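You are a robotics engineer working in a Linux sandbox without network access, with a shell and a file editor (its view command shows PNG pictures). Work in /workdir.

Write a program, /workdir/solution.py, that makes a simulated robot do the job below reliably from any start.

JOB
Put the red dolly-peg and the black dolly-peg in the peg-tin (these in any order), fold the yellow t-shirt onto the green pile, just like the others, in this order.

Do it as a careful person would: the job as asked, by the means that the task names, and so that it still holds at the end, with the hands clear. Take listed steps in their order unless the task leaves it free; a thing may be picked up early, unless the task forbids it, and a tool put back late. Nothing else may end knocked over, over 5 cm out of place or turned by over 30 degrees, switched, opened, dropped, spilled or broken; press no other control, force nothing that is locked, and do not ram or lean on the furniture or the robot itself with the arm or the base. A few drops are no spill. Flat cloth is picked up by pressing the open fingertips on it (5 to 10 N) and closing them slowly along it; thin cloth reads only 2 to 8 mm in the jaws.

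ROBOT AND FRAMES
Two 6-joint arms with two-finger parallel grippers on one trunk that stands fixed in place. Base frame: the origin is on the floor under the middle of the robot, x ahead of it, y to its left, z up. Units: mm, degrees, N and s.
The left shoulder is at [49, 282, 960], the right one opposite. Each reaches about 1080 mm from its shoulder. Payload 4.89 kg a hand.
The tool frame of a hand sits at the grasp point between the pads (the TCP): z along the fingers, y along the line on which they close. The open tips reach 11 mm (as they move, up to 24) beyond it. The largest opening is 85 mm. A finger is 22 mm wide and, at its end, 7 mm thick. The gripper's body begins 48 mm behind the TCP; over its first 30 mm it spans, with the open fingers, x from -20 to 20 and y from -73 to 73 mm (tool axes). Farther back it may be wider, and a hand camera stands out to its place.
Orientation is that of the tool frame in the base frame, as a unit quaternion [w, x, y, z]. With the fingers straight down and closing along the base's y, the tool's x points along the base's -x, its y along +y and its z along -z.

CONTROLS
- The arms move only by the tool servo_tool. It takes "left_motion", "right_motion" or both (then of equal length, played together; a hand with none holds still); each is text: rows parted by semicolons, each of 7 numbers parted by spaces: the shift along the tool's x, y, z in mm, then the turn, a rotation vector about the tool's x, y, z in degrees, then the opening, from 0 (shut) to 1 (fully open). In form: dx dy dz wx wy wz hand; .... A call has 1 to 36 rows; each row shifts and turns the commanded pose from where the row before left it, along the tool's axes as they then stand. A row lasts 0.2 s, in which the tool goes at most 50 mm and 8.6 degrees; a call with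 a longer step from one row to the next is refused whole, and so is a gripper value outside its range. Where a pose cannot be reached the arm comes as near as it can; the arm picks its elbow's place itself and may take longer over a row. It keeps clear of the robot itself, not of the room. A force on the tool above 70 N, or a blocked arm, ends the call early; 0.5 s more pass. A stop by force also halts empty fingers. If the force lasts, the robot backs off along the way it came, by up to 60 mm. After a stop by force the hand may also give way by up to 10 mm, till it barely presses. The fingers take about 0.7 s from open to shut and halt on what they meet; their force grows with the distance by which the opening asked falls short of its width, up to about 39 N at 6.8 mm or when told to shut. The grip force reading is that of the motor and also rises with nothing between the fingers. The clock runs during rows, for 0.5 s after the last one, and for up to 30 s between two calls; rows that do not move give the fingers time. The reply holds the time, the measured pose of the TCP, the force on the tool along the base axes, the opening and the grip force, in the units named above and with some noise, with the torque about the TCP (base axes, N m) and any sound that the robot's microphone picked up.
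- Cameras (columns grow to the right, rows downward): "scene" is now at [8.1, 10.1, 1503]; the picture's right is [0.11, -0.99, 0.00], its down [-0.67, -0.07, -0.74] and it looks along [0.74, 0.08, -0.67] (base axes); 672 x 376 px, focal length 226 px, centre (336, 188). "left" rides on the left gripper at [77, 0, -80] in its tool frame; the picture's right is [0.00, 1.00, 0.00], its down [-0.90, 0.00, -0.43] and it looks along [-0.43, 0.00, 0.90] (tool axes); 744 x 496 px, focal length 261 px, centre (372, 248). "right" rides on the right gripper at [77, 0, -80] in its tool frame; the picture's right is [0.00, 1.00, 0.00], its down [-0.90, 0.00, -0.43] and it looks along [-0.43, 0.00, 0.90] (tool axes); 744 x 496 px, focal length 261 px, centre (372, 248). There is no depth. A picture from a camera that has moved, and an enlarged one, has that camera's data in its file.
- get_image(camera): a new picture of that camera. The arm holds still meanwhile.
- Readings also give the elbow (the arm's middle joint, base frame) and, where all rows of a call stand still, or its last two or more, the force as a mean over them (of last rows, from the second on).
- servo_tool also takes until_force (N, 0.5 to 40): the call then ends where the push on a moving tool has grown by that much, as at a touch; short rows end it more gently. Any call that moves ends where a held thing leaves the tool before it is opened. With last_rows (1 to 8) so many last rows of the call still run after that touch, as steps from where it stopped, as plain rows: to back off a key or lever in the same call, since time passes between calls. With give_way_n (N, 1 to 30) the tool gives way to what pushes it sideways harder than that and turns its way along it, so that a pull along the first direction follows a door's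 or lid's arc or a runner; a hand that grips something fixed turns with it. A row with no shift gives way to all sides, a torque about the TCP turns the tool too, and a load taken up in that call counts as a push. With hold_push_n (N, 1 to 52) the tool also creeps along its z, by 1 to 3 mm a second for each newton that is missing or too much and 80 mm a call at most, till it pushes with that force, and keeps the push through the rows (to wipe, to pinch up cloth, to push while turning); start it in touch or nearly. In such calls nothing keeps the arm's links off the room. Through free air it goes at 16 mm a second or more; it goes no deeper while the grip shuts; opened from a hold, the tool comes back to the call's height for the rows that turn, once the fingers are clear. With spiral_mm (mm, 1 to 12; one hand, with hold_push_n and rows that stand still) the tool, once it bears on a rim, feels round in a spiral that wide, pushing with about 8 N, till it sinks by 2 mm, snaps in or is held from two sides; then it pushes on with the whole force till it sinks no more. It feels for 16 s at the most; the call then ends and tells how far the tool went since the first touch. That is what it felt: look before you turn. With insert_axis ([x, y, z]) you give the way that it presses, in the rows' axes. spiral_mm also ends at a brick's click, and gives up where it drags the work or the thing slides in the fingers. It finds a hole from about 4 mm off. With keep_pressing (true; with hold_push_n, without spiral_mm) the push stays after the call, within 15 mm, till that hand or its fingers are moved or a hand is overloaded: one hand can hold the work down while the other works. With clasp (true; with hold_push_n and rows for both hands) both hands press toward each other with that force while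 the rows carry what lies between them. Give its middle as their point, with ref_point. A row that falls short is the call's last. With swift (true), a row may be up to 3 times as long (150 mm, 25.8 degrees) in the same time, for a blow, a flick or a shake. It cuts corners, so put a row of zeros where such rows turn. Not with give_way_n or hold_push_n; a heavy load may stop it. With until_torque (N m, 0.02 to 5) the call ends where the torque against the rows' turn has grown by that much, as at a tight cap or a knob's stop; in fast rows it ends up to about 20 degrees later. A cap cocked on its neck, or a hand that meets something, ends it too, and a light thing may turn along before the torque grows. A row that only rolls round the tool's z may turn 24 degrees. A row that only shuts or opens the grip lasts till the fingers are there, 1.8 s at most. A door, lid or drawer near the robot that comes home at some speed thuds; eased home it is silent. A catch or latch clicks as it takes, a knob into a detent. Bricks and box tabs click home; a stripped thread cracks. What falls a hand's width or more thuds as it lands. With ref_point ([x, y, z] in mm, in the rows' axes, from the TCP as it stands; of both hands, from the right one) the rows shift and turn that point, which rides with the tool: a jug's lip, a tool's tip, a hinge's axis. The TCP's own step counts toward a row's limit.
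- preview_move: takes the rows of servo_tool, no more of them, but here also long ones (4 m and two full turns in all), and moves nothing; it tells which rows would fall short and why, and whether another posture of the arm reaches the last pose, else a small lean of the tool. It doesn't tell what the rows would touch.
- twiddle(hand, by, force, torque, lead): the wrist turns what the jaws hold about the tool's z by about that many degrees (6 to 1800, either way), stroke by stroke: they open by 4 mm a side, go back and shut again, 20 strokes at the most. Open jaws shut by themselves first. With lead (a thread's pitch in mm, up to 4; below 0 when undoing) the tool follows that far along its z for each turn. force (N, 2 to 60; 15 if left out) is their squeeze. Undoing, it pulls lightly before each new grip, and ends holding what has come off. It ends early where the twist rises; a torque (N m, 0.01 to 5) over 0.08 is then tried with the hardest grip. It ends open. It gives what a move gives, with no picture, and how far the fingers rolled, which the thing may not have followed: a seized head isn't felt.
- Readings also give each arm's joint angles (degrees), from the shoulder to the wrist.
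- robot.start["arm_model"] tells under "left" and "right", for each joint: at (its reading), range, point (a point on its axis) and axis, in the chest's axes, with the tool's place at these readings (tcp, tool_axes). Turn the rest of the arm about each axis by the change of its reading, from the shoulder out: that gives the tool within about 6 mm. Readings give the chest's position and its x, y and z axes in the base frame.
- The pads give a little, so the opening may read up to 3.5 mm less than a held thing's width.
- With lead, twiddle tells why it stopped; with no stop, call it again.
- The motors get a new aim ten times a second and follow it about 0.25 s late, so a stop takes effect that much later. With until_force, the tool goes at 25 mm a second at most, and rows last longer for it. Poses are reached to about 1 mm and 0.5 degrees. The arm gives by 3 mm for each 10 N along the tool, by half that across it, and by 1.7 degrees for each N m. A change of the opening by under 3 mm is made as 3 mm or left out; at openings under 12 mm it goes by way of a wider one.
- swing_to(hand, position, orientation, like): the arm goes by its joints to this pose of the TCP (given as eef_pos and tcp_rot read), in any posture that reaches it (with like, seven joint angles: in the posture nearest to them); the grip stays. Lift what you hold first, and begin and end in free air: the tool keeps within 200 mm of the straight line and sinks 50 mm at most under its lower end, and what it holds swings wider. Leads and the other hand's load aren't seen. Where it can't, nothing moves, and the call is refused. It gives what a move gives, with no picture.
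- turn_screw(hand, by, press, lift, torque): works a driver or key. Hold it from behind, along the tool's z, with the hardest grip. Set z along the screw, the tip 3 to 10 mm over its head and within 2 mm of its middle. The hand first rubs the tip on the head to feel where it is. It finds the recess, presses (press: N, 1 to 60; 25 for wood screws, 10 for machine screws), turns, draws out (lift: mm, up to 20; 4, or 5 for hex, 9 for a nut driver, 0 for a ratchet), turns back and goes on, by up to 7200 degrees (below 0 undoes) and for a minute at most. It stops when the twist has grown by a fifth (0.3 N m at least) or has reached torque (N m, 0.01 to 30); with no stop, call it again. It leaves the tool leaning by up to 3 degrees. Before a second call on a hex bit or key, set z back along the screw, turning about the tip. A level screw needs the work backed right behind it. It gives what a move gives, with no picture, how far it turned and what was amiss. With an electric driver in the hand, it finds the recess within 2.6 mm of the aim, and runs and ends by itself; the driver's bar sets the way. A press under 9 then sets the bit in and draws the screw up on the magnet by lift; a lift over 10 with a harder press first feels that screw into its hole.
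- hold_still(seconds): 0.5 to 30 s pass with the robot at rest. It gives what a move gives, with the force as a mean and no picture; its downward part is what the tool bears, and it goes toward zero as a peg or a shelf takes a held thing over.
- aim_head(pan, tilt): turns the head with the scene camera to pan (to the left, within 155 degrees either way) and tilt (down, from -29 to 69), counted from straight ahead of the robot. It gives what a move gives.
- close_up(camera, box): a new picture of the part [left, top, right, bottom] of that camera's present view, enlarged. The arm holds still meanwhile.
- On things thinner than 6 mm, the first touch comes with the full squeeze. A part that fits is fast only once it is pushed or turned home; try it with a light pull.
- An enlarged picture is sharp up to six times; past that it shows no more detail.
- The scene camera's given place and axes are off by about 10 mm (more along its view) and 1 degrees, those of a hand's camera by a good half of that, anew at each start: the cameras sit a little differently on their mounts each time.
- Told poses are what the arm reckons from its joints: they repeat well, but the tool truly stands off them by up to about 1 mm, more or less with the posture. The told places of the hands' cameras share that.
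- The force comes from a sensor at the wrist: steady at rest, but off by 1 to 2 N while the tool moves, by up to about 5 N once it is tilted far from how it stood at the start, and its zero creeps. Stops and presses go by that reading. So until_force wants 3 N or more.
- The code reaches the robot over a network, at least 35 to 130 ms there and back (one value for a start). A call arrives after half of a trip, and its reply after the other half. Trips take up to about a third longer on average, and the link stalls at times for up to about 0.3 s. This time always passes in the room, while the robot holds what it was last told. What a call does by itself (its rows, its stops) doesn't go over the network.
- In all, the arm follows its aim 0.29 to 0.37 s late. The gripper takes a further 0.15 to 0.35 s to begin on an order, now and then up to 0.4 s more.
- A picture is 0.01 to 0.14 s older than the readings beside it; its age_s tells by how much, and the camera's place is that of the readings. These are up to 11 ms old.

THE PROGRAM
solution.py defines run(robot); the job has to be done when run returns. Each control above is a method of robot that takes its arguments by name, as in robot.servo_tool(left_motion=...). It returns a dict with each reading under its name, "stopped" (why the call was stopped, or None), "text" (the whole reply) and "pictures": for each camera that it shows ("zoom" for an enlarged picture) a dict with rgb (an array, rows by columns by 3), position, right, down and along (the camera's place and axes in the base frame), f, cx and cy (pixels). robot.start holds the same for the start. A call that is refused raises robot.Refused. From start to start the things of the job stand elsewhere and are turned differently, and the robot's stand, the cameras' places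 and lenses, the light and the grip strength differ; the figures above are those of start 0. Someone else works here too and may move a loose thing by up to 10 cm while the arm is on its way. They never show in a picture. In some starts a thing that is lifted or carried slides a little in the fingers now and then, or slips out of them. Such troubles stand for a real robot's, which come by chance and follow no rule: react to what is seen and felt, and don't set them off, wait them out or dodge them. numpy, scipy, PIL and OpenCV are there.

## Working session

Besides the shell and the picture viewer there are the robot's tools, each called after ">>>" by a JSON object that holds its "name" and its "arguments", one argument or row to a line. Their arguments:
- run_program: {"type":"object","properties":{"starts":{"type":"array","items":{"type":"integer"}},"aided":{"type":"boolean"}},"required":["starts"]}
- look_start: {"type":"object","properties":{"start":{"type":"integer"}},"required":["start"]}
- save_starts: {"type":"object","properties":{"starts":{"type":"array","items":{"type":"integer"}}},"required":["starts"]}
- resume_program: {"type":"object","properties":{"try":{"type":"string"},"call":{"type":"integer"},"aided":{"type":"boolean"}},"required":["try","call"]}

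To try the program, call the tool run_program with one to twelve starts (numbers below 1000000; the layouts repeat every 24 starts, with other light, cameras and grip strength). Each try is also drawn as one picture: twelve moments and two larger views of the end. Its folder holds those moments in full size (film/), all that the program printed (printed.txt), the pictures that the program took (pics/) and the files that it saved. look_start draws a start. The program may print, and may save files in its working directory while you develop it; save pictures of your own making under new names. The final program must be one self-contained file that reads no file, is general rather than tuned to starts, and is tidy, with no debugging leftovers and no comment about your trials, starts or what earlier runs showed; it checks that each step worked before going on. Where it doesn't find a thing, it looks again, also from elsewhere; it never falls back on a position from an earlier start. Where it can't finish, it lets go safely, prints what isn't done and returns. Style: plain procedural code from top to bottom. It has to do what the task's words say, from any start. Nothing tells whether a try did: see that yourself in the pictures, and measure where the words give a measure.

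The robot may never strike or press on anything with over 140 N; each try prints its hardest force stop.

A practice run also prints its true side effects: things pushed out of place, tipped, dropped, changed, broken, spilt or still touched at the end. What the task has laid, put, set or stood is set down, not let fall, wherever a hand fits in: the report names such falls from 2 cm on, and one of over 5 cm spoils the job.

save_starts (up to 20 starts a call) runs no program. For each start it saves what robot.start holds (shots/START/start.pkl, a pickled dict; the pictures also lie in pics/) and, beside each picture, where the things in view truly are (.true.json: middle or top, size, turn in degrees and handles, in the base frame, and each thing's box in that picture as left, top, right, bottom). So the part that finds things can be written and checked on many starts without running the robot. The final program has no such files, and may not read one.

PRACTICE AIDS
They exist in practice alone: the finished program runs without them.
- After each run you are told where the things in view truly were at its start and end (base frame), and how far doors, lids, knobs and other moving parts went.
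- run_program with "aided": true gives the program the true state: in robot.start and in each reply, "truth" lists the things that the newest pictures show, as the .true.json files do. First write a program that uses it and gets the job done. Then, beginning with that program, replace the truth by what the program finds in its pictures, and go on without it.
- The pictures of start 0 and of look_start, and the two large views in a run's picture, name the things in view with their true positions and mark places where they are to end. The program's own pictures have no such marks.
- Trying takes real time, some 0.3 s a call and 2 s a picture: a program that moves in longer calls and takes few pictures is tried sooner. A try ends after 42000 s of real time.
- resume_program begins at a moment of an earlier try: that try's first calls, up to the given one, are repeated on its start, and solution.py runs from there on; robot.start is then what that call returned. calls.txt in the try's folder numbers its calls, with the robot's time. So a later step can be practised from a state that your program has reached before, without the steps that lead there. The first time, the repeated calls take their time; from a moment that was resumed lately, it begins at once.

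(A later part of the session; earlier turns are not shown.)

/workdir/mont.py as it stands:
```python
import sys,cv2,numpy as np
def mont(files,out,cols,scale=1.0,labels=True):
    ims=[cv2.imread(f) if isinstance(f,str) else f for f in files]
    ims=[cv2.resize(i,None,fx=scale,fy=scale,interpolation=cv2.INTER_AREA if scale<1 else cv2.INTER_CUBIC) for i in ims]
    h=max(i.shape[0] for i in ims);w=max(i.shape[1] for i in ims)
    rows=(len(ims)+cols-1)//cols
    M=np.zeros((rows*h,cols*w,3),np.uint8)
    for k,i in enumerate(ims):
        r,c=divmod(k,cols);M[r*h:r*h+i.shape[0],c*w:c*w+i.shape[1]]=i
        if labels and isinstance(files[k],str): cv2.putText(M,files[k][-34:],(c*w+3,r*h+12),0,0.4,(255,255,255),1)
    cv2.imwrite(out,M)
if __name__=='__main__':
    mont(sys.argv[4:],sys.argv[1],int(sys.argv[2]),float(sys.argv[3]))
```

```bash
cd /workdir && ls && ls runs && wc -l src/*.py dev/e7.py dev/dbg.py && cat dev/e7.py dev/dbg.py dev/tools.py dev/t8b.py dev/t8c.py
```

```text
build.sh
dev
mont.py
pics
runs
shots
solution.py
src
start0
v
003_start0
004_start0
004_start24
005_start0
005_start1
005_start10
005_start12
005_start13
005_start18
005_start20
005_start21
005_start23
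005_start3
005_start5
005_start9
006_start0
006_start1
006_start12
006_start13
006_start19
006_start20
006_start21
006_start22
006_start23
006_start3
006_start5
006_start9
007_start0
007_start1
007_start12
007_start13
007_start19
007_start20
007_start21
007_start22
007_start23
007_start3
007_start5
007_start9
008_start0
008_start1
008_start12
008_start13
008_start19
008_start20
008_start3
008_start5
009_start0
009_start1
009_start12
009_start13
009_start20
009_start22
009_start5
009_start9
  245 src/a_base.py
  172 src/b_see.py
  380 src/c_pegs.py
  208 src/d_shirt.py
  276 src/e_cloth.py
  120 src/f_fold.py
   30 dev/e7.py
   47 dev/dbg.py
 1478 total
def dev_hang():
    top = held_spot('right'); take('scene', [top + (x, y, z) for x in (-60, 60) for y in (-200, 200) for z in (-320, 60)])
def main(robot):
    k = layout(robot); LOG['limit'] = 8200
    P.update(VARIANTS.get(k, {}))
    begin(robot); survey()
    left = put_pegs_in_tin()
    say('edges', np.array(S['edges']), 'tin', S['tin'], 'pile', S['pile'], 'left over', left, P)
    if left: print('left over', left)
    chain()
def chain():
    tag('heap'); seen, lie = spread_shirt(); LOG['data']['lie'] = lie
    for side in (1, -1):
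        tag('side%d' % side); ok = fold_side(seen, lie, side)
        seen = look_at_shirt(seen['middle'][1], 8.0); say(ok, side_edges(seen, lie, (50, 130, 210, 290, 370)).T)
    tag('half'); ok = fold_in_half(seen, lie); seen = look_at_shirt(seen['middle'][1], 14.0)
    fold, turn, length, width = measure_packet(seen, lie[2]); say(ok, 'packet', fold, turn, length, width)
    print('packet', round(length), round(width), end='; ')
    tag('transfer'); ok = lay_on_pile(fold, turn, length); seen = look_at_pile()
    fold, turn, length, width = measure_packet(seen, S['pile'][2]); pile = np.array([*S['pile'][:3], 0])
    say(ok, 'final', to_shirt(pile, fold), turn - pile[2], length, width); print('final', to_shirt(pile, fold).round(), round(turn - pile[2]), round(length), round(width))
    withdraw(HANDS); take('scene', [above(S['pile'][:2] + (x, y), 40.0) for x in (-170, 170) for y in (-170, 170)])
VARIANTS = {0: {},
 1: dict(hem_close=45., side_close=90., pull=150., grab_in=4.),
 5: dict(spread=True, flip=False, half_close=90., pull=150., grab_open=60., end_lean=20.),
 9: dict(hem_close=45., spread=True, opening=24., side_close=90., flip=False, grab_tilt=25.),
 12: dict(hem_close=0., opening=24., half_close=90., grab_in=4., grab_open=34., end_lean=65.),
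 13: dict(hem_close=0., spread=True, side_close=90., pull=150., grab_in=8., grab_open=50., grab_tilt=35.),
 20: dict(hem_close=45., opening=24., flip=False, lay_over=55.),
 22: dict(spread=True, opening=24., grab_in=20., lay_over=55.)}

# ---- development only
import time, pickle
def _wrap_robot(robot):
    class W:
        Refused = robot.Refused
        start = robot.start
        def __getattr__(self, name):
            f = getattr(robot, name)
            def call(**kw):
                if time.time() - LOG['t0'] > LOG['limit']: raise TimeoutError('dev time limit')
                t = time.time(); r = f(**kw); LOG['n'] += 1
                if r.get('truth'): LOG['truth'] = r['truth']
                if name in ('servo_tool', 'hold_still', 'swing_to'):
                    hs = [h for h in HANDS if h + '_motion' in kw] or HANDS
                    n = max([kw[h + '_motion'].count(';') + 1 for h in HANDS if h + '_motion' in kw] or [0])
                    LOG['lines'].append('#%d t=%.1f real %.0f rows %d %s ' % (LOG['n'], r['clock'], time.time() - t, n, {k: v for k, v in kw.items() if 'motion' not in k} or '') + ' '.join('%s %s F%s w%.1f g%.0f' % (h[0], r[h + '_eef_pos'], r[h + '_force'], r[h + '_grip_width'], r[h + '_finger_force']) for h in hs) + ' ' + (r['stopped'] or '')[:90] + ''.join(' | ' + l for l in r['text'].split('\n') if any(w in l for w in ('short', 'sound', 'heard', 'clear', 'slid', 'left the'))))
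                elif name in ('get_image', 'close_up'):
                    y = [t for t in r.get('truth') or [] if 'yellow' in t['name']]
                    LOG['lines'].append('#%d %s %s ' % (LOG['n'], name, kw['camera']) + (str({k: (np.array(v).astype(int).tolist() if k != 'lies_open' else v) for k, v in y[0].items() if k not in ('name', 'box', 'corners')}) if y else ''))
                    p = dict(list(r['pictures'].values())[0]) if len(r['pictures']) == 1 else dict(r['pictures']['zoom' if name == 'close_up' else kw['camera']])
                    p['png'] = cv2.imencode('.png', p.pop('rgb')[..., ::-1])[1]
                    p.update(n=LOG['n'], camera=kw['camera'], truth=r.get('truth'), reply={k: v for k, v in S['reply'].items() if k not in ('pictures', 'text', 'arm_model', 'truth')}, tag=LOG['tag'], table=S['table'], mount={k: v.copy() for k, v in S['mount'].items()}, white=dict(S['white']))
                    LOG['pics'].append(p)
                return r
            return call
    return W()
LOG = dict(t0=time.time(), limit=3000, n=0, lines=[], pics=[], tag='', truth=None, data={})
def say(*a):
    LOG['lines'].append('   ' + ' '.join(str(np.round(x, 1).tolist() if isinstance(x, (np.ndarray, float, np.floating)) else x) for x in a))
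def tag(t):
    LOG['tag'] = t; say('==', t)
def truth(name):
    return [t for t in LOG['truth'] if name in t['name']][0]
LAYOUTS = {0: [501, 251, 1065], 1: [572, 184, 1082], 2: [563, 345, 1028], 3: [616, 477, 1101], 4: [642, 328, 1091], 5: [533, 173, 1010], 6: [500, 253, 1098], 7: [589, 334, 1046], 8: [603, 254, 1076], 9: [680, 157, 1002], 10: [501, 252, 1075], 11: [584, 194, 1091], 12: [540, 342, 1048], 13: [544, 135, 1088], 14: [651, 407, 996], 15: [664, 418, 1036], 16: [561, 435, 1102], 17: [577, 224, 1075], 18: [607, 229, 1068], 19: [550, 544, 1031], 20: [453, 403, 1104], 21: [660, 432, 1077], 22: [590, 466, 1023], 23: [526, 349, 1061]}
def layout(robot):
    return min(LAYOUTS, key=lambda k: np.linalg.norm(np.subtract(LAYOUTS[k], robot.start['left_eef_pos'])))
def run(robot):
    t0 = time.time(); LOG['truth'] = robot.start.get('truth')
    try:
        main(_wrap_robot(robot))
    except Exception:
        import traceback; say(traceback.format_exc()); print(traceback.format_exc()[-500:])
    finally:
        open('log.txt', 'w').write('\n'.join(LOG['lines']) + '\n')
        pickle.dump(dict(pics=LOG['pics'], data=LOG['data']), open('pics.pkl', 'wb'))
        print('real %.0f' % (time.time() - t0))
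import pickle,numpy as np,cv2,sys,glob,os
sys.path.insert(0,'/workdir')
from mont import mont
def load(d):
    D=pickle.load(open(f'/workdir/runs/{d}/pics.pkl','rb'))
    for p in D['pics']: p['rgb']=np.ascontiguousarray(cv2.imdecode(p['png'],1)[...,::-1])
    return D
def bgr(p,label=None):
    im=np.ascontiguousarray((p['rgb'] if isinstance(p,dict) else p)[...,::-1])
    if label is None and isinstance(p,dict): label='%d %s'%(p['n'],p['tag'])
    if label: cv2.putText(im,label,(4,22),0,.7,(0,0,0),4);cv2.putText(im,label,(4,22),0,.7,(255,255,255),1)
    return im
def runs(n):
    return sorted([os.path.basename(d) for d in glob.glob('/workdir/runs/%03d_*'%n)],key=lambda s:int(s.split('start')[1].split('_')[0]))
import sys; sys.path.insert(0,'dev')
from tools import *
G={}; exec(''.join(open(f).read() for f in sorted(glob.glob('src/*.py'))),G); S=G['S']
def setup(p,r=None):
    S.update(mount=p['mount'],white=p['white'],table=740.0)
    if r:
        l=[l for l in open(f'runs/{r}/log.txt') if 'edges' in l][0]
        import re; v=[np.array(eval(x)) for x in re.findall(r'\[[^\]]*\]',l)[:3]]; S.update(edges=tuple(v[0]),tin=v[1],pile=v[2])
def top(p,low,high,z=743.,step=1.0,truth=True):
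    cells=G['grid'](low,high,step); im=np.clip(G['from_above'](p,p['rgb'],cells,z)*150/S['white'].get(p['camera'],np.array([165,155,140.])),0,255).astype(np.uint8)[::-1,::-1,::-1].copy()
    t=[t for t in p['truth'] or [] if 'yellow' in t['name']]
    if t and truth:
        for c in t[0]['own_corners']+[t[0]['neck']]: cv2.circle(im,(int((high[1]-c[1])/step),int((high[0]-c[0])/step)),3,(0,0,255),-1)
    return im
if __name__=='__main__':
    ims=[]
    for r in ('008_start3','008_start5','008_start13'):
        D=load(r); ps=[p for p in D['pics'] if p['camera']!='scene'][-2:]
        for p in ps: setup(p); ims.append(top(p,(580,-270),(1100,290)))
        p=[p for p in D['pics'] if p['tag'].startswith('hold') and p['camera']=='left'][-1]; ims.append(bgr(p)[:,92:652])
    mont(ims,'v/a.png',3)
from t8b import *
import time
def states(N):
    for r in runs(N):
        D=load(r); P=D['pics']
        for a,b in zip(P,P[1:]):
            if a['camera']=='left' and b['camera']=='right' and a['tag'] and not a['tag'].startswith('hold'): yield r,a,b
if __name__=='__main__':
  ims=[]
  for r,a,b in states(8):
    if not a['tag'].startswith('laid') or r[9:] in('19','20') and a['tag']=='laid1': continue
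    setup(a,r); m=G['footprint']([a,b]); cells=G['table_cells'](); c=cells[m].mean(0)
    low,high=(570,c[1]-290),(1090,c[1]+290); i=(cells[:,0,0]>=low[0])&(cells[:,0,0]<high[0]); j=(cells[0,:,1]>=low[1])&(cells[0,:,1]<high[1])
    cc=cells[i][:,j]; mm=m[i][:,j]; t=time.time(); h=G['heights']([a,b],cc,mm); t=time.time()-t
    im=top(a,low,high,step=2.0); hm=cv2.applyColorMap(np.clip(h*6+10,0,255).astype(np.uint8),cv2.COLORMAP_TURBO); hm[~mm]=0
    cv2.putText(im,r[9:]+a['tag'],(3,12),0,.45,(0,0,0)); ims+=[im,hm[::-1,::-1]]
  print(t,len(ims)); mont(ims[:36],'v/a.png',6)
```

```bash
cd /workdir && cat src/a_base.py src/b_see.py
```

```text
import itertools

import cv2
import numpy as np
from scipy import ndimage
from scipy.optimize import least_squares
from scipy.spatial.transform import Rotation

HANDS = ("left", "right")
SIDE = {"left": 1.0, "right": -1.0}
OTHER = {"left": "right", "right": "left"}
UP = np.array([0.0, 0.0, 1.0])
FULL_OPENING = 85.0

S = {}


class GiveUp(Exception):
    """A step cannot be finished."""


# ---------------------------------------------------------------- geometry

def unit(v):
    v = np.asarray(v, float)
    return v / max(np.linalg.norm(v), 1e-9)


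def heading(v):
    return float(np.degrees(np.arctan2(v[1], v[0])))


def direction(degrees):
    return np.array([np.cos(np.radians(degrees)), np.sin(np.radians(degrees))])


def leftward(v):
    return np.array([-v[1], v[0]])


def wrap(degrees, period=360.0):
    return (degrees + period / 2) % period - period / 2


def spin(axis, degrees):
    return Rotation.from_rotvec(np.multiply.outer(np.radians(degrees), unit(axis))).as_matrix()


def above(xy, height):
    """The point at that height over the table."""
    return np.array([xy[0], xy[1], S["table"] + height])


# ---------------------------------------------------------------- arms

def arm_base(hand):
    return np.array([60.0, 420.0 * SIDE[hand], 960.0])


def outward(hand, point):
    """The heading from an arm's base to a point."""
    return heading(np.asarray(point)[:2] - arm_base(hand)[:2])


def tool(yaw, pitch=0.0, lean=0.0, toward=0.0):
    """Fingers down, closing across the heading yaw, their tips pitched along it and then leant toward a heading."""
    turned = spin(UP, yaw) @ spin([0, 1, 0], -pitch) @ np.diag([-1.0, 1.0, -1.0])
    return spin([*leftward(direction(toward)), 0], -lean) @ turned


def posture(hand, position, rotation):
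    """The stretch in mm that the arm has left at tool poses, the roll of its wrist and how far it is from locking."""
    along, across = rotation[..., 2], rotation[..., 0]
    wrist = position - 242.0 * along - arm_base(hand)
    flat = np.maximum(np.hypot(wrist[..., 0], wrist[..., 1]), 135.0)
    angle = np.arctan2(wrist[..., 1], wrist[..., 0]) + SIDE[hand] * np.arcsin(134.0 / flat)
    link = np.cross(along, np.stack([-np.sin(angle), np.cos(angle), 0 * angle], -1))
    freedom = np.linalg.norm(link, axis=-1)
    link = link / np.maximum(freedom, 1e-6)[..., None]
    roll = np.degrees(np.arctan2((across * np.cross(along, link)).sum(-1), -(across * link).sum(-1)))
    end = wrist - 100.0 * link
    return 817.0 - np.hypot(end[..., 0] * np.cos(angle) + end[..., 1] * np.sin(angle), end[..., 2]), roll, freedom


def reach_left(hand, position, rotation):
    """The stretch that the arm has left at tool poses; below zero where it cannot take them."""
    stretch, roll, freedom = posture(hand, position, rotation)
    return np.where((np.abs(roll) < 165) & (freedom > 0.35), stretch, -100.0)


def leant_tool(hand, position, yaw, spare=12.0):
    """The most upright tool rotation with that yaw in which the arm reaches a point."""
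    for lean in np.arange(0.0, 90.0, 2.0):
        rotation = tool(yaw, 0.0, lean, outward(hand, position))
        if reach_left(hand, position, rotation) >= spare:
            return rotation
    return tool(yaw, 0.0, 60.0, outward(hand, position))


def arm_balls(hand, position, rotation):
    """Middles and radii of balls that fill an arm and its gripper."""
    base, along = arm_base(hand), rotation[:, 2]
    wrist = position - 242.0 * along
    angle = heading(wrist - base) + SIDE[hand] * np.degrees(np.arcsin(134.0 / max(np.hypot(*(wrist - base)[:2]), 135.0)))
    ahead, aside = spin(UP, angle).T[:2]
    end = wrist - 100.0 * unit(np.cross(along, aside))
    far, high = (end - base) @ ahead, (end - base)[2]
    span = min(np.hypot(far, high), 816.0)
    rise = np.arctan2(high, far) + np.arccos(min((425.0 ** 2 + span ** 2 - 392.0 ** 2) / (850.0 * span), 1.0))
    chain = [position - 90.0 * along, wrist, end, base + far * ahead + high * UP,
             base + 425.0 * (np.cos(rise) * ahead + np.sin(rise) * UP)]
    links = np.concatenate([np.linspace(a, b, count) for a, b, count in zip(chain, chain[1:], (5, 3, 4, 9))])
    gripper = np.array([(0, 0, 10, 26), (0, -25, -28, 22), (0, 25, -28, 22), (0, -48, -70, 25), (0, 48, -70, 25),
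                        (77, 0, -85, 24), (-52, 0, -112, 26)], float)
    return np.vstack([links, position + gripper[:, :3] @ rotation.T]), np.append(np.full(len(links), 46.0), gripper[:, 3])


def arms_gap(these, those):
    """The least room between the balls of the two arms, over pairs of their poses."""
    return min((np.linalg.norm(a[:, None] - b, axis=2) - radii[:, None] - others).min()
               for (a, radii), (b, others) in zip(these, those))


def note(reply):
    S["reply"] = reply
    return reply


def measured(hand):
    w, x, y, z = S["reply"][hand + "_tcp_rot"]
    return np.array(S["reply"][hand + "_eef_pos"], float), Rotation.from_quat([x, y, z, w]).as_matrix()


def grip_width(hand):
    return S["reply"][hand + "_grip_width"]


def place(hand):
    return S["aim"][hand][0].copy()


def row_steps(pose, rows):
    position, rotation = pose[:2]
    steps = []
    for next_position, next_rotation, opening in rows:
        turn = Rotation.from_matrix(rotation.T @ next_rotation).as_rotvec(degrees=True)
        steps.append([*rotation.T @ (next_position - position), *turn, np.clip(opening / FULL_OPENING, 0, 1)])
        position, rotation = next_position, next_rotation
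    return np.array(steps)


def play(rows, **options):
    """Play rows of (position, rotation, opening in mm) for one or both hands; return why it stopped, if it did."""
    count = len(next(iter(rows.values())))
    for first in range(0, count, 36):
        part = {hand: rows[hand][first:first + 36] for hand in rows}
        steps = {hand: row_steps(S["aim"][hand], part[hand]) for hand in part}
        texts = {hand + "_motion": "; ".join(" ".join("%.3f" % v for v in step) for step in steps[hand]) for hand in part}
        sizes = np.linalg.norm(np.vstack(list(steps.values()))[:, :6].reshape(-1, 2, 3), axis=2)
        swift = {"swift": True} if (sizes > (49.9, 8.58)).any() else {}
        reply = note(S["robot"].servo_tool(**texts, **swift, **options))
        misses = {hand: np.linalg.norm(measured(hand)[0] - part[hand][-1][0]) for hand in part}
        stopped = reply["stopped"] or ("fell short" if max(misses.values()) > 22.0 else None)
        for hand in part:
            opening = part[hand][0 if stopped and abs(grip_width(hand) - part[hand][-1][2]) > 10 else -1][2]
            S["aim"][hand] = (*measured(hand), opening) if stopped or misses[hand] > 9.0 else part[hand][-1]
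        if stopped:
            return stopped
    return None


def blend(hand, a, b, share):
    """A pose between two others, with the wrist rolled the way round that its joint allows."""
    position = a[0] + share * (b[0] - a[0])
    swing = Rotation.align_vectors([b[1][:, 2]], [a[1][:, 2]])[0].as_rotvec()
    twist = heading(a[1].T @ Rotation.from_rotvec(-swing).as_matrix() @ b[1][:, 0])
    rolled = posture(hand, *a[:2])[1] - posture(hand, *b[:2])[1]
    twist = rolled + wrap(twist - rolled)
    rotation = Rotation.from_rotvec(share * swing).as_matrix() @ a[1] @ spin(UP, share * twist)
    return position, rotation, a[2] + share * (b[2] - a[2])


def path(ways, speed, before=None):
    """Rows that take hands in step through waypoints (position, rotation, opening); None keeps what is there."""
    rows = {hand: list(before[hand]) if before else [] for hand in ways}
    stations = {}
    for hand, way in ways.items():
        stations[hand] = [rows[hand][-1] if before else S["aim"][hand]]
        for point in way if isinstance(way, list) else [way]:
            last = stations[hand][-1]
            stations[hand].append(tuple(old if new is None else np.asarray(new, float) for old, new in zip(last, point)))
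    legs = max(len(way) for way in stations.values()) - 1
    lengths = np.full(legs, 0.05)
    for hand, way in stations.items():
        way += [way[-1]] * (legs + 1 - len(way))
        for k in range(legs):
            turn = 4 * Rotation.from_matrix(way[k][1].T @ blend(hand, way[k], way[k + 1], 0.25)[1]).magnitude()
            lengths[k] = max(lengths[k], np.linalg.norm(way[k + 1][0] - way[k][0]) / (0.2 * speed),
                             np.degrees(turn) / (16.0 if speed > 240 else 8.2))
    marks = np.concatenate([[0.0], np.cumsum(lengths)])
    paces = np.ones(int(np.ceil(marks[-1])) + (marks[-1] > 2))
    if len(paces) > 2:
        paces[[0, -1]] = 0.5
    for mark in np.cumsum(paces) / paces.sum() * marks[-1]:
        k = min(np.searchsorted(marks, mark) - 1, legs - 1)
        for hand, way in stations.items():
            rows[hand].append(blend(hand, way[k], way[k + 1], (mark - marks[k]) / lengths[k]))
    return rows


def move(ways, speed=220.0, **options):
    return play(path(ways, speed), **options)


def set_opening(openings):
    """Open or shut fingers where the hands stand."""
    return play({hand: [(*S["aim"][hand][:2], opening)] for hand, opening in openings.items()})


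def parked(hand):
    """A waypoint beside the robot, out of the scene camera's view of the table."""
    return np.array([540.0, 610.0 * SIDE[hand], 1130.0]), tool(0.0), None


def withdraw(hands, height=150.0):
    """Raise hands straight up and park them."""
    ways = {}
    for hand in hands:
        lifted = place(hand)
        lifted[2] = max(lifted[2], S["table"] + height)
        ways[hand] = [(lifted, None, None), parked(hand)]
    move(ways, speed=450.0)


def tip_reach(opening):
    """How far the fingertips stand out beyond the TCP at an opening."""
    return np.sqrt(57.0 ** 2 - (opening / 2 - 5.5) ** 2) - 32.8


def begin(robot):
    S.clear()
    S.update(robot=robot, table=740.0, white={}, whole={}, mount={camera: np.zeros(6) for camera in (*HANDS, "scene")})
    note(robot.start)
    S["aim"] = {hand: (*measured(hand), min(grip_width(hand), FULL_OPENING)) for hand in HANDS}


# ---------------------------------------------------------------- pictures

def take(camera, around=None):
    """A picture of a camera, enlarged to hold the given points if there are any."""
    robot = S["robot"]
    if around is None:
        picture = dict(robot.get_image(camera=camera)["pictures"][camera], camera=camera)
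        S["whole"][camera] = picture
        return picture
    whole = S["whole"][camera] if camera == "scene" else take(camera)
    pixels = project(whole, around)
    size = whole["rgb"].shape[1::-1]
    low = np.clip(pixels.min(0), 0, np.subtract(size, 40))
    high = np.clip(pixels.max(0), low + 40, size)
    reply = robot.close_up(camera=camera, box=[int(v) for v in (*low, *high)])
    return dict(reply["pictures"]["zoom"], camera=camera)


def camera_pose(picture, mounts=None):
    error = (mounts or S["mount"])[picture["camera"]]
    axes = np.stack([picture["right"], picture["down"], picture["along"]], 1)
    return picture["position"] + axes @ error[:3], axes @ Rotation.from_rotvec(error[3:], degrees=True).as_matrix()


def project(picture, points):
    origin, axes = camera_pose(picture)
    local = (np.asarray(points, float) - origin) @ axes
    depth = np.maximum(local[..., 2:], 1.0)
    return picture["f"] * local[..., :2] / depth + (picture["cx"] - 0.5, picture["cy"] - 0.5)


def rays(picture, pixels, mounts=None):
    origin, axes = camera_pose(picture, mounts)
    flat = (np.asarray(pixels, float) - (picture["cx"] - 0.5, picture["cy"] - 0.5)) / picture["f"]
    return origin, np.concatenate([flat, np.ones_like(flat[..., :1])], -1) @ axes.T


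def on_level(picture, pixels, z, mounts=None):
    origin, ways = rays(picture, pixels, mounts)
    return origin[:2] + ways[..., :2] * (z - origin[2]) / ways[..., 2:]


def grid(low, high, step):
    return np.stack(np.meshgrid(np.arange(low[0], high[0], step), np.arange(low[1], high[1], step), indexing="ij"), -1)


def resample(picture, image, points):
    pixels = project(picture, points).astype(np.float32)
    return cv2.remap(image.astype(np.float32), pixels[..., 0], pixels[..., 1], cv2.INTER_LINEAR)


def from_above(picture, image, cells, z):
    return resample(picture, image, np.concatenate([cells, np.full_like(cells[..., :1], z)], -1))


def table_colour(picture):
    """The colour of the bare table in a picture, which serves as its white."""
    seen = from_above(picture, picture["rgb"], grid((620, -500), (1100, 600), 4.0), S["table"]).reshape(-1, 3)
    seen = seen[seen.min(1) > 60]
    tint = -np.diff(np.log(seen), axis=1)
    seen = seen[(np.abs(tint - (0.05, 0.09)) < 0.2).all(1)]
    return np.median(seen, 0) if len(seen) > 200 else np.array([165.0, 155.0, 140.0])


def colours(picture):
    """Masks of the colours that the job's things have."""
    if "masks" not in picture:
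        if picture["camera"] not in S["white"]:
            S["white"][picture["camera"]] = table_colour(picture)
        rgb = cv2.GaussianBlur(picture["rgb"].astype(np.float32), (0, 0), 0.9) / S["white"][picture["camera"]]
        logs = np.log(rgb + 0.025)
        rg, gb, light = logs[..., 0] - logs[..., 1], logs[..., 1] - logs[..., 2], rgb.max(2)
        neutral = np.hypot(rg, gb) < 0.16
        picture["masks"] = dict(
            yellow=(gb > 0.24) & (gb - 1.5 * rg > 0.13) & (rg > -0.02),
            green=(rg < -0.11) & (gb > 0.08),
            purple=(rg > 0.04) & (gb < -0.14) & (rg > -0.3 * gb) & (light > 0.2),
            blue=(rg + gb < -0.38) & (gb < 0.72 * rg) & (rg < -0.1),
            red=(rg > 0.33) & (gb < 0.4 * rg),
            black=np.hypot(rg, gb) < 0.25,
            soot=(np.abs(rg) < 0.16) & (gb > -0.17) & (gb < 0.12) & (rg + gb > -0.23) & (light < 0.5),
            bare=neutral & (light > 0.55),
            grey=neutral & (light > 0.38),
            light=light)
    return picture["masks"]


def blobs(mask, least=1):
    """The connected parts of a mask, the largest first."""
    labels, count = ndimage.label(mask)
    sizes = np.bincount(labels.ravel(), minlength=count + 1)
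    return [labels == k for k in np.argsort(-sizes) if k and sizes[k] >= least]


def disc(radius):
    size = 2 * int(round(radius)) + 1
    return cv2.getStructuringElement(cv2.MORPH_ELLIPSE, (size, size))


def morph(mask, operation, radius):
    return cv2.morphologyEx(mask.astype(np.uint8), operation, disc(radius)) > 0


def rectangle(points):
    """Middle, long and short size and the heading of the long side of the least rectangle round points."""
    middle, sizes, angle = cv2.minAreaRect(np.asarray(points, np.float32))
    return np.array(middle), max(sizes), min(sizes), wrap(angle + (0 if sizes[0] >= sizes[1] else 90), 180)


# ---------------------------------------------------------------- camera calibration

def texture(picture, cells, z, colour):
    """The fine pattern of a level surface seen from above, and where it is seen."""
    masks = colours(picture)
    seen = morph(from_above(picture, masks[colour], cells, z) > 0.5, cv2.MORPH_CLOSE, 2)
    seen = morph(seen, cv2.MORPH_ERODE, 5).astype(np.float32)
    shade = from_above(picture, np.log(picture["rgb"].mean(2) + 4.0), cells, z) * seen
    fine, coarse = (cv2.GaussianBlur(shade, (0, 0), s) / (cv2.GaussianBlur(seen, (0, 0), s) + 1e-4) for s in (1.3, 5))
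    return np.clip(fine - coarse, -0.06, 0.06) * seen, seen


def texture_pairs(first, second, search, half=18):
    """Cell indices at which two patterns show the same spot."""
    pairs = []
    edge = half + search
    for i in range(edge, first[0].shape[0] - edge, half):
        for j in range(edge, first[0].shape[1] - edge, half + 6):
            patch = np.s_[i - half:i + half + 1, j - half:j + half + 1]
            if min(first[1][patch].mean(), second[1][patch].mean()) < 0.8:
                continue
            score = cv2.matchTemplate(second[0][i - edge:i + edge + 1, j - edge:j + edge + 1], first[0][patch],
                                      cv2.TM_CCOEFF_NORMED)
            a, b = np.unravel_index(score.argmax(), score.shape)
            if score[a, b] < 0.5 or not (0 < a < 2 * search and 0 < b < 2 * search):
                continue
            fine = [(low - high) / (2 * (low + high - 2 * score[a, b]) - 1e-9)
                    for low, high in (score[[a - 1, a + 1], b], score[a, [b - 1, b + 1]])]
            pairs.append((i, j, i + a - search + fine[0], j + b - search + fine[1]))
    return np.array(pairs).reshape(-1, 4)


def calibrate(pictures):
    """Find how the cameras sit on their mounts, from table and floor patterns that several pictures share."""
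    cameras = list(S["mount"])
    spread = np.array([[10, 10, 15, 1, 1, 1] if camera == "scene" else [6, 6, 6, 0.6, 0.6, 0.6] for camera in cameras])
    surfaces = ((S["table"], (560, -800), (1200, 900), 2.0, "bare"), (0.0, (100, -1000), (700, 1000), 5.0, "grey"))
    for search in (16, 6):
        links = []
        for z, low, high, step, colour in surfaces:
            cells = grid(low, high, step)
            used = [p for p in pictures if z > 0 or p["camera"] != "scene"]
            patterns = [texture(picture, cells, z, colour) for picture in used]
            for a in range(len(used)):
                for b in range(a):
                    pairs = texture_pairs(patterns[a], patterns[b], search if z > 0 else search // 2 + 1)
                    if len(pairs):
                        spots = [np.c_[low + step * part, np.full(len(part), z)] for part in (pairs[:, :2], pairs[:, 2:])]
                        links.append((used[a], project(used[a], spots[0]), used[b], project(used[b], spots[1]), z, step))

        def misfit(errors):
            mounts = dict(zip(cameras, errors.reshape(-1, 6) * spread))
            gaps = [(on_level(a, in_a, z, mounts) - on_level(b, in_b, z, mounts)).ravel() / step
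                    for a, in_a, b, in_b, z, step in links]
            return np.concatenate(gaps + [0.5 * errors])

        errors = (np.array([S["mount"][camera] for camera in cameras]) / spread).ravel()
        for scale in (3.0, 0.7):
            errors = least_squares(misfit, errors, loss="cauchy", f_scale=scale, max_nfev=15).x
        S["mount"] = dict(zip(cameras, errors.reshape(-1, 6) * spread))
    return np.mean(np.abs(misfit(errors)) < 1.0)
```

```bash
cd /workdir && cat src/d_shirt.py src/f_fold.py
```

```text
# ---------------------------------------------------------------- seeing the shirt

CELL = 2.0
BODY_WIDTH, BODY_LENGTH = 316.0, 438.0


def cloth_pixels(picture):
    """The pixels that show the yellow shirt."""
    if "cloth" not in picture:
        parts = blobs(morph(colours(picture)["yellow"], cv2.MORPH_CLOSE, 2), 40)
        large = [part for part in parts if part.sum() > 0.05 * parts[0].sum()]
        picture["cloth"] = ndimage.binary_fill_holes(np.any(large or [np.zeros(picture["rgb"].shape[:2], bool)], 0))
    return picture["cloth"]


def table_cells():
    near, right, left = S["edges"]
    return grid((near - 60, right), (1300.0, left), CELL)


def value_at(image, spots):
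    """An image of the table's cells, read at spots."""
    index = (np.asarray(spots) - (S["edges"][0] - 60, S["edges"][1])) / CELL
    return ndimage.map_coordinates(image, np.moveaxis(index, -1, 0), order=1, mode="nearest")


def clear_pixels(picture):
    """The pixels in which a hand's own fingers cannot be."""
    rows, columns = np.indices(picture["rgb"].shape[:2])
    return (rows < picture["cy"] + 0.14 * picture["f"]) | (np.abs(columns - picture["cx"]) > 0.9 * picture["f"])


def footprint(pictures, level):
    """The cells that the shirt covers at a level over the table, in all pictures that show them."""
    cells, z = table_cells(), S["table"] + level
    shown, denied = np.zeros((2, *cells.shape[:2]), bool)
    for picture in pictures:
        cloth = cloth_pixels(picture)
        shown |= from_above(picture, cloth, cells, z) > 0.5
        if picture["camera"] != "scene":
            denied |= from_above(picture, clear_pixels(picture) & ~cloth, cells, z) > 0.5
    parts = blobs(morph(shown & ~denied, cv2.MORPH_OPEN, 1), 300)
    return ndimage.binary_fill_holes(parts[0]) if parts else None


def heights(pictures, mask, base):
    """The height of the cloth over each cell, from where its weave matches in two pictures."""
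    part = ndimage.find_objects(morph(mask, cv2.MORPH_DILATE, 8).astype(int))[0]
    cells, weight = table_cells()[part], morph(mask, cv2.MORPH_ERODE, 1)[part].astype(np.float32)
    shades = [np.log(cv2.GaussianBlur(p["rgb"].astype(np.float32), (0, 0), 0.6)[..., :2].mean(2) + 6.0) for p in pictures]
    levels = np.arange(-4.0, 70.0, 2.0)
    scores = []
    for level in levels:
        seen = [from_above(p, shade, cells, S["table"] + base + level) for p, shade in zip(pictures, shades)]
        a, b = (np.clip(s - cv2.GaussianBlur(s, (0, 0), 2.5), -0.05, 0.05) * weight for s in seen)
        ab, aa, bb = (cv2.GaussianBlur(v, (0, 0), 4.0) for v in (a * b, a * a, b * b))
        scores.append(ab / np.sqrt(aa * bb + 1e-12) - 0.001 * level)
    result = np.zeros(mask.shape)
    result[part] = ndimage.median_filter(levels[np.argmax(scores, 0)], 5)
    return result * mask


def outline_of(mask):
    """Points about 2 mm apart round a footprint, anticlockwise."""
    contour = max(cv2.findContours(mask.astype(np.uint8), cv2.RETR_EXTERNAL, cv2.CHAIN_APPROX_NONE)[0], key=len)[:, 0]
    points = ndimage.gaussian_filter1d(table_cells()[contour[:, 1], contour[:, 0]], 1.5, axis=0, mode="wrap")
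    points = points if cv2.contourArea(points.astype(np.float32), True) > 0 else points[::-1]
    run = np.concatenate([[0.0], np.cumsum(np.linalg.norm(np.diff(points, axis=0), axis=1))])
    return np.stack([np.interp(np.arange(0.0, run[-1], CELL), run, points[:, k]) for k in (0, 1)], 1)


def corners_of(outline):
    """The outline's outer corners as (tip, outward direction, degrees by which the outline turns there)."""
    before, after = outline - np.roll(outline, 17, 0), np.roll(outline, -17, 0) - outline
    turn = wrap(np.degrees(np.arctan2(*after.T[::-1]) - np.arctan2(*before.T[::-1])))
    peaks = np.nonzero((turn >= ndimage.maximum_filter1d(turn, 25, mode="wrap")) & (turn > 27))[0]
    return [(outline[k], unit(unit(before[k]) - unit(after[k])), turn[k]) for k in peaks]


def describe(pictures, level=3.0, base=0.0):
    """What two pictures from above show of the shirt, or None."""
    mask = footprint(pictures, base + level)
    if mask is None:
        return None
    cells, outline = table_cells(), outline_of(mask)
    printed = np.any([from_above(p, colours(p)["purple"], cells, S["table"] + base + level) > 0.5 for p in pictures], 0)
    inside = CELL * (ndimage.distance_transform_edt(mask) - ndimage.distance_transform_edt(~mask) + 0.5 - mask)
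    return dict(spots=cells[mask], middle=cells[mask].mean(0), outline=outline, corners=corners_of(outline), inside=inside,
                height=heights(pictures, mask, base), print=cells[printed & (inside > 6)])


def look_down(middle):
    """Pictures of both hands' cameras from high over the near half of the table, either side of a y."""
    ways = {}
    for hand in HANDS:
        position = above((S["edges"][0] + 140, middle + 150.0 * SIDE[hand]), 390.0)
        while reach_left(hand, position, tool(0.0, 9.0)) < 10:
            position[:2] -= 10.0 * direction(outward(hand, position))
        lifted = np.array([*(0.7 * place(hand) + 0.3 * position)[:2], max(place(hand)[2], S["table"] + 190)])
        ways[hand] = [(lifted, None, None), (position, tool(0.0, 9.0), FULL_OPENING)]
    move(ways, speed=400.0)
    return [take(hand) for hand in HANDS]


def look_at_shirt(middle=None, level=3.0):
    """The shirt as seen from above a y, or else from above where the scene camera shows it."""
    for _ in range(4):
        if middle is None:
            withdraw(HANDS)
            rough = footprint([table_view()], 10.0)
            middle = np.mean(S["edges"][1:]) if rough is None else table_cells()[rough][:, 1].mean()
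        seen = describe(look_down(middle), level)
        if seen is not None and abs(seen["middle"][1] - middle) < 130:
            return seen
        middle = seen and seen["middle"][1]
    raise GiveUp("the shirt was not found on the table")


def hanging_shirt():
    """How far the shirt hangs below the two hands that hold it, and whether its print faces the robot."""
    top = np.mean([held_spot(hand) for hand in HANDS], 0)
    picture = take("scene", [top + (x, y, z) for x in (-60, 60) for y in (-340, 340) for z in (-520, 60)])
    cloth = cloth_pixels(picture)
    if not cloth.any():
        return 400.0, True
    origin, ways = rays(picture, np.argwhere(cloth)[:, ::-1])
    lowest = np.percentile(origin[2] + ways[:, 2] * (top[0] - origin[0]) / ways[:, 0], 0.1)
    return np.clip(top[2] - lowest, 150.0, 450.0), colours(picture)["purple"][cloth].mean() > 0.004


def find_hem(seen, likely):
    """The flaw and the two corners of the edge that is most like a flat hem with the body toward a heading, if given."""
    best = np.inf, None, None
    for first, second in itertools.permutations(seen["corners"], 2):
        span = second[0] - first[0]
        length, inward = np.linalg.norm(span), leftward(unit(span))
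        if not 215 < length < 355:
            continue
        edge = first[0] + np.linspace(0.08, 0.92, 16)[:, None] * span
        band = edge[2:-2] + np.array([16.0, 26.0, 36.0, 50.0, 70.0])[:, None, None] * inward
        if value_at(seen["inside"], band).min() < -5:
            continue
        bulge = value_at(seen["inside"], edge)
        flaw = (abs(length - 308) / 30 + np.maximum(bulge / 15, -bulge / 4).mean()
                + max(np.median(value_at(seen["height"], band)) - 4, 0) / 1.5
                + abs(first[1] @ inward + 0.7) + abs(second[1] @ inward + 0.7)
                + (0.5 if likely is None else abs(wrap(heading(inward) - likely)) / 45))
        if flaw < best[0]:
            best = flaw, first, second
    return best


def sleeve_ends(seen, first, second):
    """The tips that stand out farthest to either side of the body, well away from the hem between two corners."""
    across = unit(second[0] - first[0])
    up = (seen["outline"] - first[0]) @ leftward(across)
    upper = seen["outline"][up > 0.45 * up.max()]
    return [tip_toward(seen, upper, unit(side * across + 0.25 * leftward(across))) for side in (-1, 1)]


def tip_toward(seen, points, way):
    """The outline's farthest point in a direction and the outward direction of the cloth that ends there."""
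    tip = points[np.argmax(points @ way)]
    return tip, unit(tip - seen["spots"][np.linalg.norm(seen["spots"] - tip, axis=1) < 45].mean(0))


def far_tips(seen, turn):
    """The two ends of the footprint along its longest line, turned by some degrees."""
    outline = seen["outline"]
    distances = np.linalg.norm(outline[:, None] - outline, axis=2)
    a, b = np.unravel_index(distances.argmax(), distances.shape)
    way = direction(heading(outline[a] - outline[b]) + turn)
    return [(outline[np.argmax(side * outline @ way)], side * way) for side in (-1, 1)]


def to_table(lie, local):
    """Spots of the shirt (across to its left, up from its hem) on the table, for a lie (x, y, heading, skew)."""
    local, ahead = np.asarray(local, float), direction(lie[2])
    return lie[:2] + local[..., :1] * (leftward(ahead) + lie[3] * ahead) + local[..., 1:] * ahead


def to_shirt(lie, spots):
    ahead = direction(lie[2])
    across = (spots - lie[:2]) @ leftward(ahead)
    return np.stack([across, (spots - lie[:2]) @ ahead - lie[3] * across], -1)


def fit_shirt(seen):
    """The lie (x, y, heading, skew, width, where the hem ends) of an open shirt that fits best, and its misfit in mm."""
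    def misfit(lie):
        half = [(lie[4] / 2, up) for up in range(50, 231, 30)] + [(across, lie[5]) for across in (20, 60, 100, 130)]
        half += [(125, 406), (100, 417), (75, 428), (52, BODY_LENGTH - 2), (15, 424)]
        local = np.array(half + [(-across, up) for across, up in half])
        return np.append(value_at(seen["inside"], to_table(lie, local)),
                         [0.4 * (lie[4] - BODY_WIDTH), 0.2 * (lie[5] - 10), 20 * lie[3]])

    fits = [least_squares(misfit, [*seen["middle"] - 230 * direction(turn), turn, 0.0, BODY_WIDTH, 10.0], loss="soft_l1",
                          f_scale=4.0, x_scale=(1, 1, 0.3, 0.005, 1, 1), max_nfev=40)
            for turn in range(0, 360, 45)]
    best = min(fits, key=lambda fit: fit.cost)
    return best.x, np.abs(best.fun).mean()


def unevenness(seen, lie):
    """The height of the highest folds on the shirt's body."""
    return np.percentile(value_at(seen["height"], to_table(lie, grid((-120, 60), (121, 380), 8.0))), 95)


# ---------------------------------------------------------------- folding the shirt

PACKET_LENGTH = 222.0


def fold_job(spot, target, closing, pull=None):
    """The job that turns cloth over from a spot to a target, after pulling it and the target along if a pull is given."""
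    stops = [] if pull is None else [(spot + 0.2 * pull, 22.0), (spot + pull, 22.0)]
    start, span = spot if pull is None else spot + pull, target - spot
    peak = max(0.45 * np.linalg.norm(span) - 12.0, 28.0)
    stops += [(start + share * span, 12.0 + rise * peak)
              for share, rise in ((0.06, 0.2), (0.25, 0.6), (0.5, 1.0), (0.75, 0.6), (0.92, 0.25), (1.0, 0.0))]
    return job(spot, closing, stops, 0.5, (50.0, 25.0, 0.0) if P["flip"] else (0.0, 25.0, 50.0))


def spot_toward(seen, lie, way, low, high, depth):
    """The spot at a depth inside the outline and in a band of the shirt's length that lies farthest along a way of the shirt."""
    spots = seen["spots"][value_at(seen["inside"], seen["spots"]) >= depth]
    local = to_shirt(lie, spots)
    return spots[np.argmax(np.where((local[:, 1] > low) & (local[:, 1] < high), local @ way, -np.inf))]


def fold_side(seen, lie, side):
    """Turn one side of the shirt, with its sleeve, over onto its back."""
    jobs = []
    for spot in (spot_toward(seen, lie, (side, -1.0), -20, 120, 17.0), spot_toward(seen, lie, (side, 0.6), 270, 345, 17.0)):
        across, up = to_shirt(lie, spot)
        jobs.append(fold_job(spot, to_table(lie, (2 * side * P["side_half"] - across, up)), lie[2] + P["side_close"]))
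    cost, plan = plan_jobs(*jobs)
    say('side', side, cost, plan and {h: (r['spot'].round().tolist(), round(r['yaw']), round(r['lean'])) for h, r in plan.items()})
    return plan is not None and carry(plan, P["opening"])


def side_edges(seen, lie, ups):
    """How far the outline reaches to the shirt's right and left at places along its length."""
    local = to_shirt(lie, seen["outline"])
    bands = [local[np.abs(local[:, 1] - up) < 6, 0] for up in ups]
    return np.array([(band.min(), band.max()) if len(band) else (0.0, 0.0) for band in bands])


def fold_in_half(seen, lie):
    """Lay the hem of the narrow strip over onto its collar end."""
    local = to_shirt(lie, seen["outline"])
    hem, top = np.percentile(local[np.abs(local[:, 0]) < 70, 1], (15, 100))
    near, far = side_edges(seen, lie, (hem + 35, top - 70)).mean(1)
    up = hem + 22.0
    goal = 2 * (top - PACKET_LENGTH - 6.0) - up
    for back in np.arange(P["pull"], 201.0, 50.0):
        pull = -back * direction(lie[2]) if back else None
        if np.linalg.norm(to_table(lie, (far, top - PACKET_LENGTH - back)) - arm_base("right")[:2]) > 885:
            continue
        cost, plan = plan_jobs(*[fold_job(to_table(lie, (near + across, up)), to_table(lie, (far + across, goal)),
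                                          lie[2] + P["half_close"], pull) for across in (-64.0, 64.0)])
        if plan:
            say('half', hem, top, near, far, back, cost, {h: (r['spot'].round().tolist(), round(r['yaw']), round(r['lean'])) for h, r in plan.items()})
            return carry(plan, P["opening"] + 4.0, 1.5)
    return False


def measure_packet(seen, turn):
    """The middle of a folded shirt's fold, its heading from there (about the given one), its length and its width."""
    for _ in range(2):
        lie = np.array([*seen["middle"], turn, 0.0])
        ups = np.arange(-70.0, 61.0, 10.0)
        edges = side_edges(seen, lie, ups)
        slope, centre = np.polyfit(ups, edges.mean(1), 1)
        turn += np.degrees(np.arctan(slope))
    local = to_shirt(lie, seen["outline"]) - (centre, 0.0)
    start = np.median(local[(np.abs(local[:, 0]) < 60) & (local[:, 1] < 0), 1])
    return to_table(lie, (centre, start)), turn, local[:, 1].max() - start, np.diff(edges).mean()


def lay_on_pile(fold, turn, length):
    """Take the packet, which lies upside down, by its fold, turn it round and draw it down onto the pile."""
    hand, ahead, pile = "right", direction(turn), S["pile"]
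    along, top = direction(pile[2] + 1.5), pile[5] + 2.0
    goal = pile[:2] + (-103.0 + 14.0) * along
    hang = length - 12.0
    spot = fold + P["grab_in"] * ahead
    choices = []
    for quarter in (-90.0, 90.0):
        rotation = tool(turn + quarter, 0.0, P["grab_tilt"], turn)
        yaw = heading(along) - quarter
        rise = [carried(hand, spot + share * hang * ahead, height, tool(turn + quarter))
                for share, height in ((0.02, 30.0), (0.2, 0.5 * hang), (0.3, hang + top + 35))]
        stops = [(hang + P["lay_over"], hang + 20, 0.0), (hang + P["lay_over"] - 25, hang - 10, 0.0)]
        stops += [(share * (hang + P["lay_over"] - 25), 10 + share * (hang - 20), 1 - share) for share in (0.75, 0.5, 0.25, 0.1, 0.0)]
        lay = [carried(hand, goal + behind * along, top + height, tool(yaw, 0.0, lean * P["end_lean"], heading(along)))
               for behind, height, lean in stops]
        poses = [tips_at(spot, 0.0, rotation, 30.0)] + rise + lay
        if all(reach_left(hand, *pose[:2]) > 5 for pose in poses):
            choices.append((max(abs(posture(hand, *pose[:2])[1]) for pose in poses), rotation, rise, lay))
    say('transfer', fold, turn, length, len(choices))
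    if not choices:
        return False
    _, rotation, rise, lay = min(choices, key=lambda choice: choice[0])
    if not pinch({hand: dict(spot=spot, rotation=rotation)}, P["grab_open"], 2.0):
        set_down()
        return False
    take(hand)
    move({hand: rise}, speed=150.0)
    dev_hang()
    move({hand: lay[0]}, speed=150.0)
    dev_hang()
    return let_go(path({hand: lay[1:]}, 130.0), 34.0)


def look_at_pile():
    """The shirt on the pile, as the right hand's camera shows it from two places."""
    pile, pictures = S["pile"], []
    for aside in (110.0, -110.0):
        position = above(pile[:2] + (-20.0, aside), 330.0)
        while reach_left("right", position, tool(0.0, 9.0)) < 10:
            position[:2] -= 10.0 * direction(outward("right", position))
        move({"right": [(np.array([*place("right")[:2], max(place("right")[2], S["table"] + 200)]), None, None),
                        (position, tool(0.0, 9.0), FULL_OPENING)]}, speed=400.0)
        pictures.append(take("right"))
    return describe(pictures, 14.0, pile[5])
```

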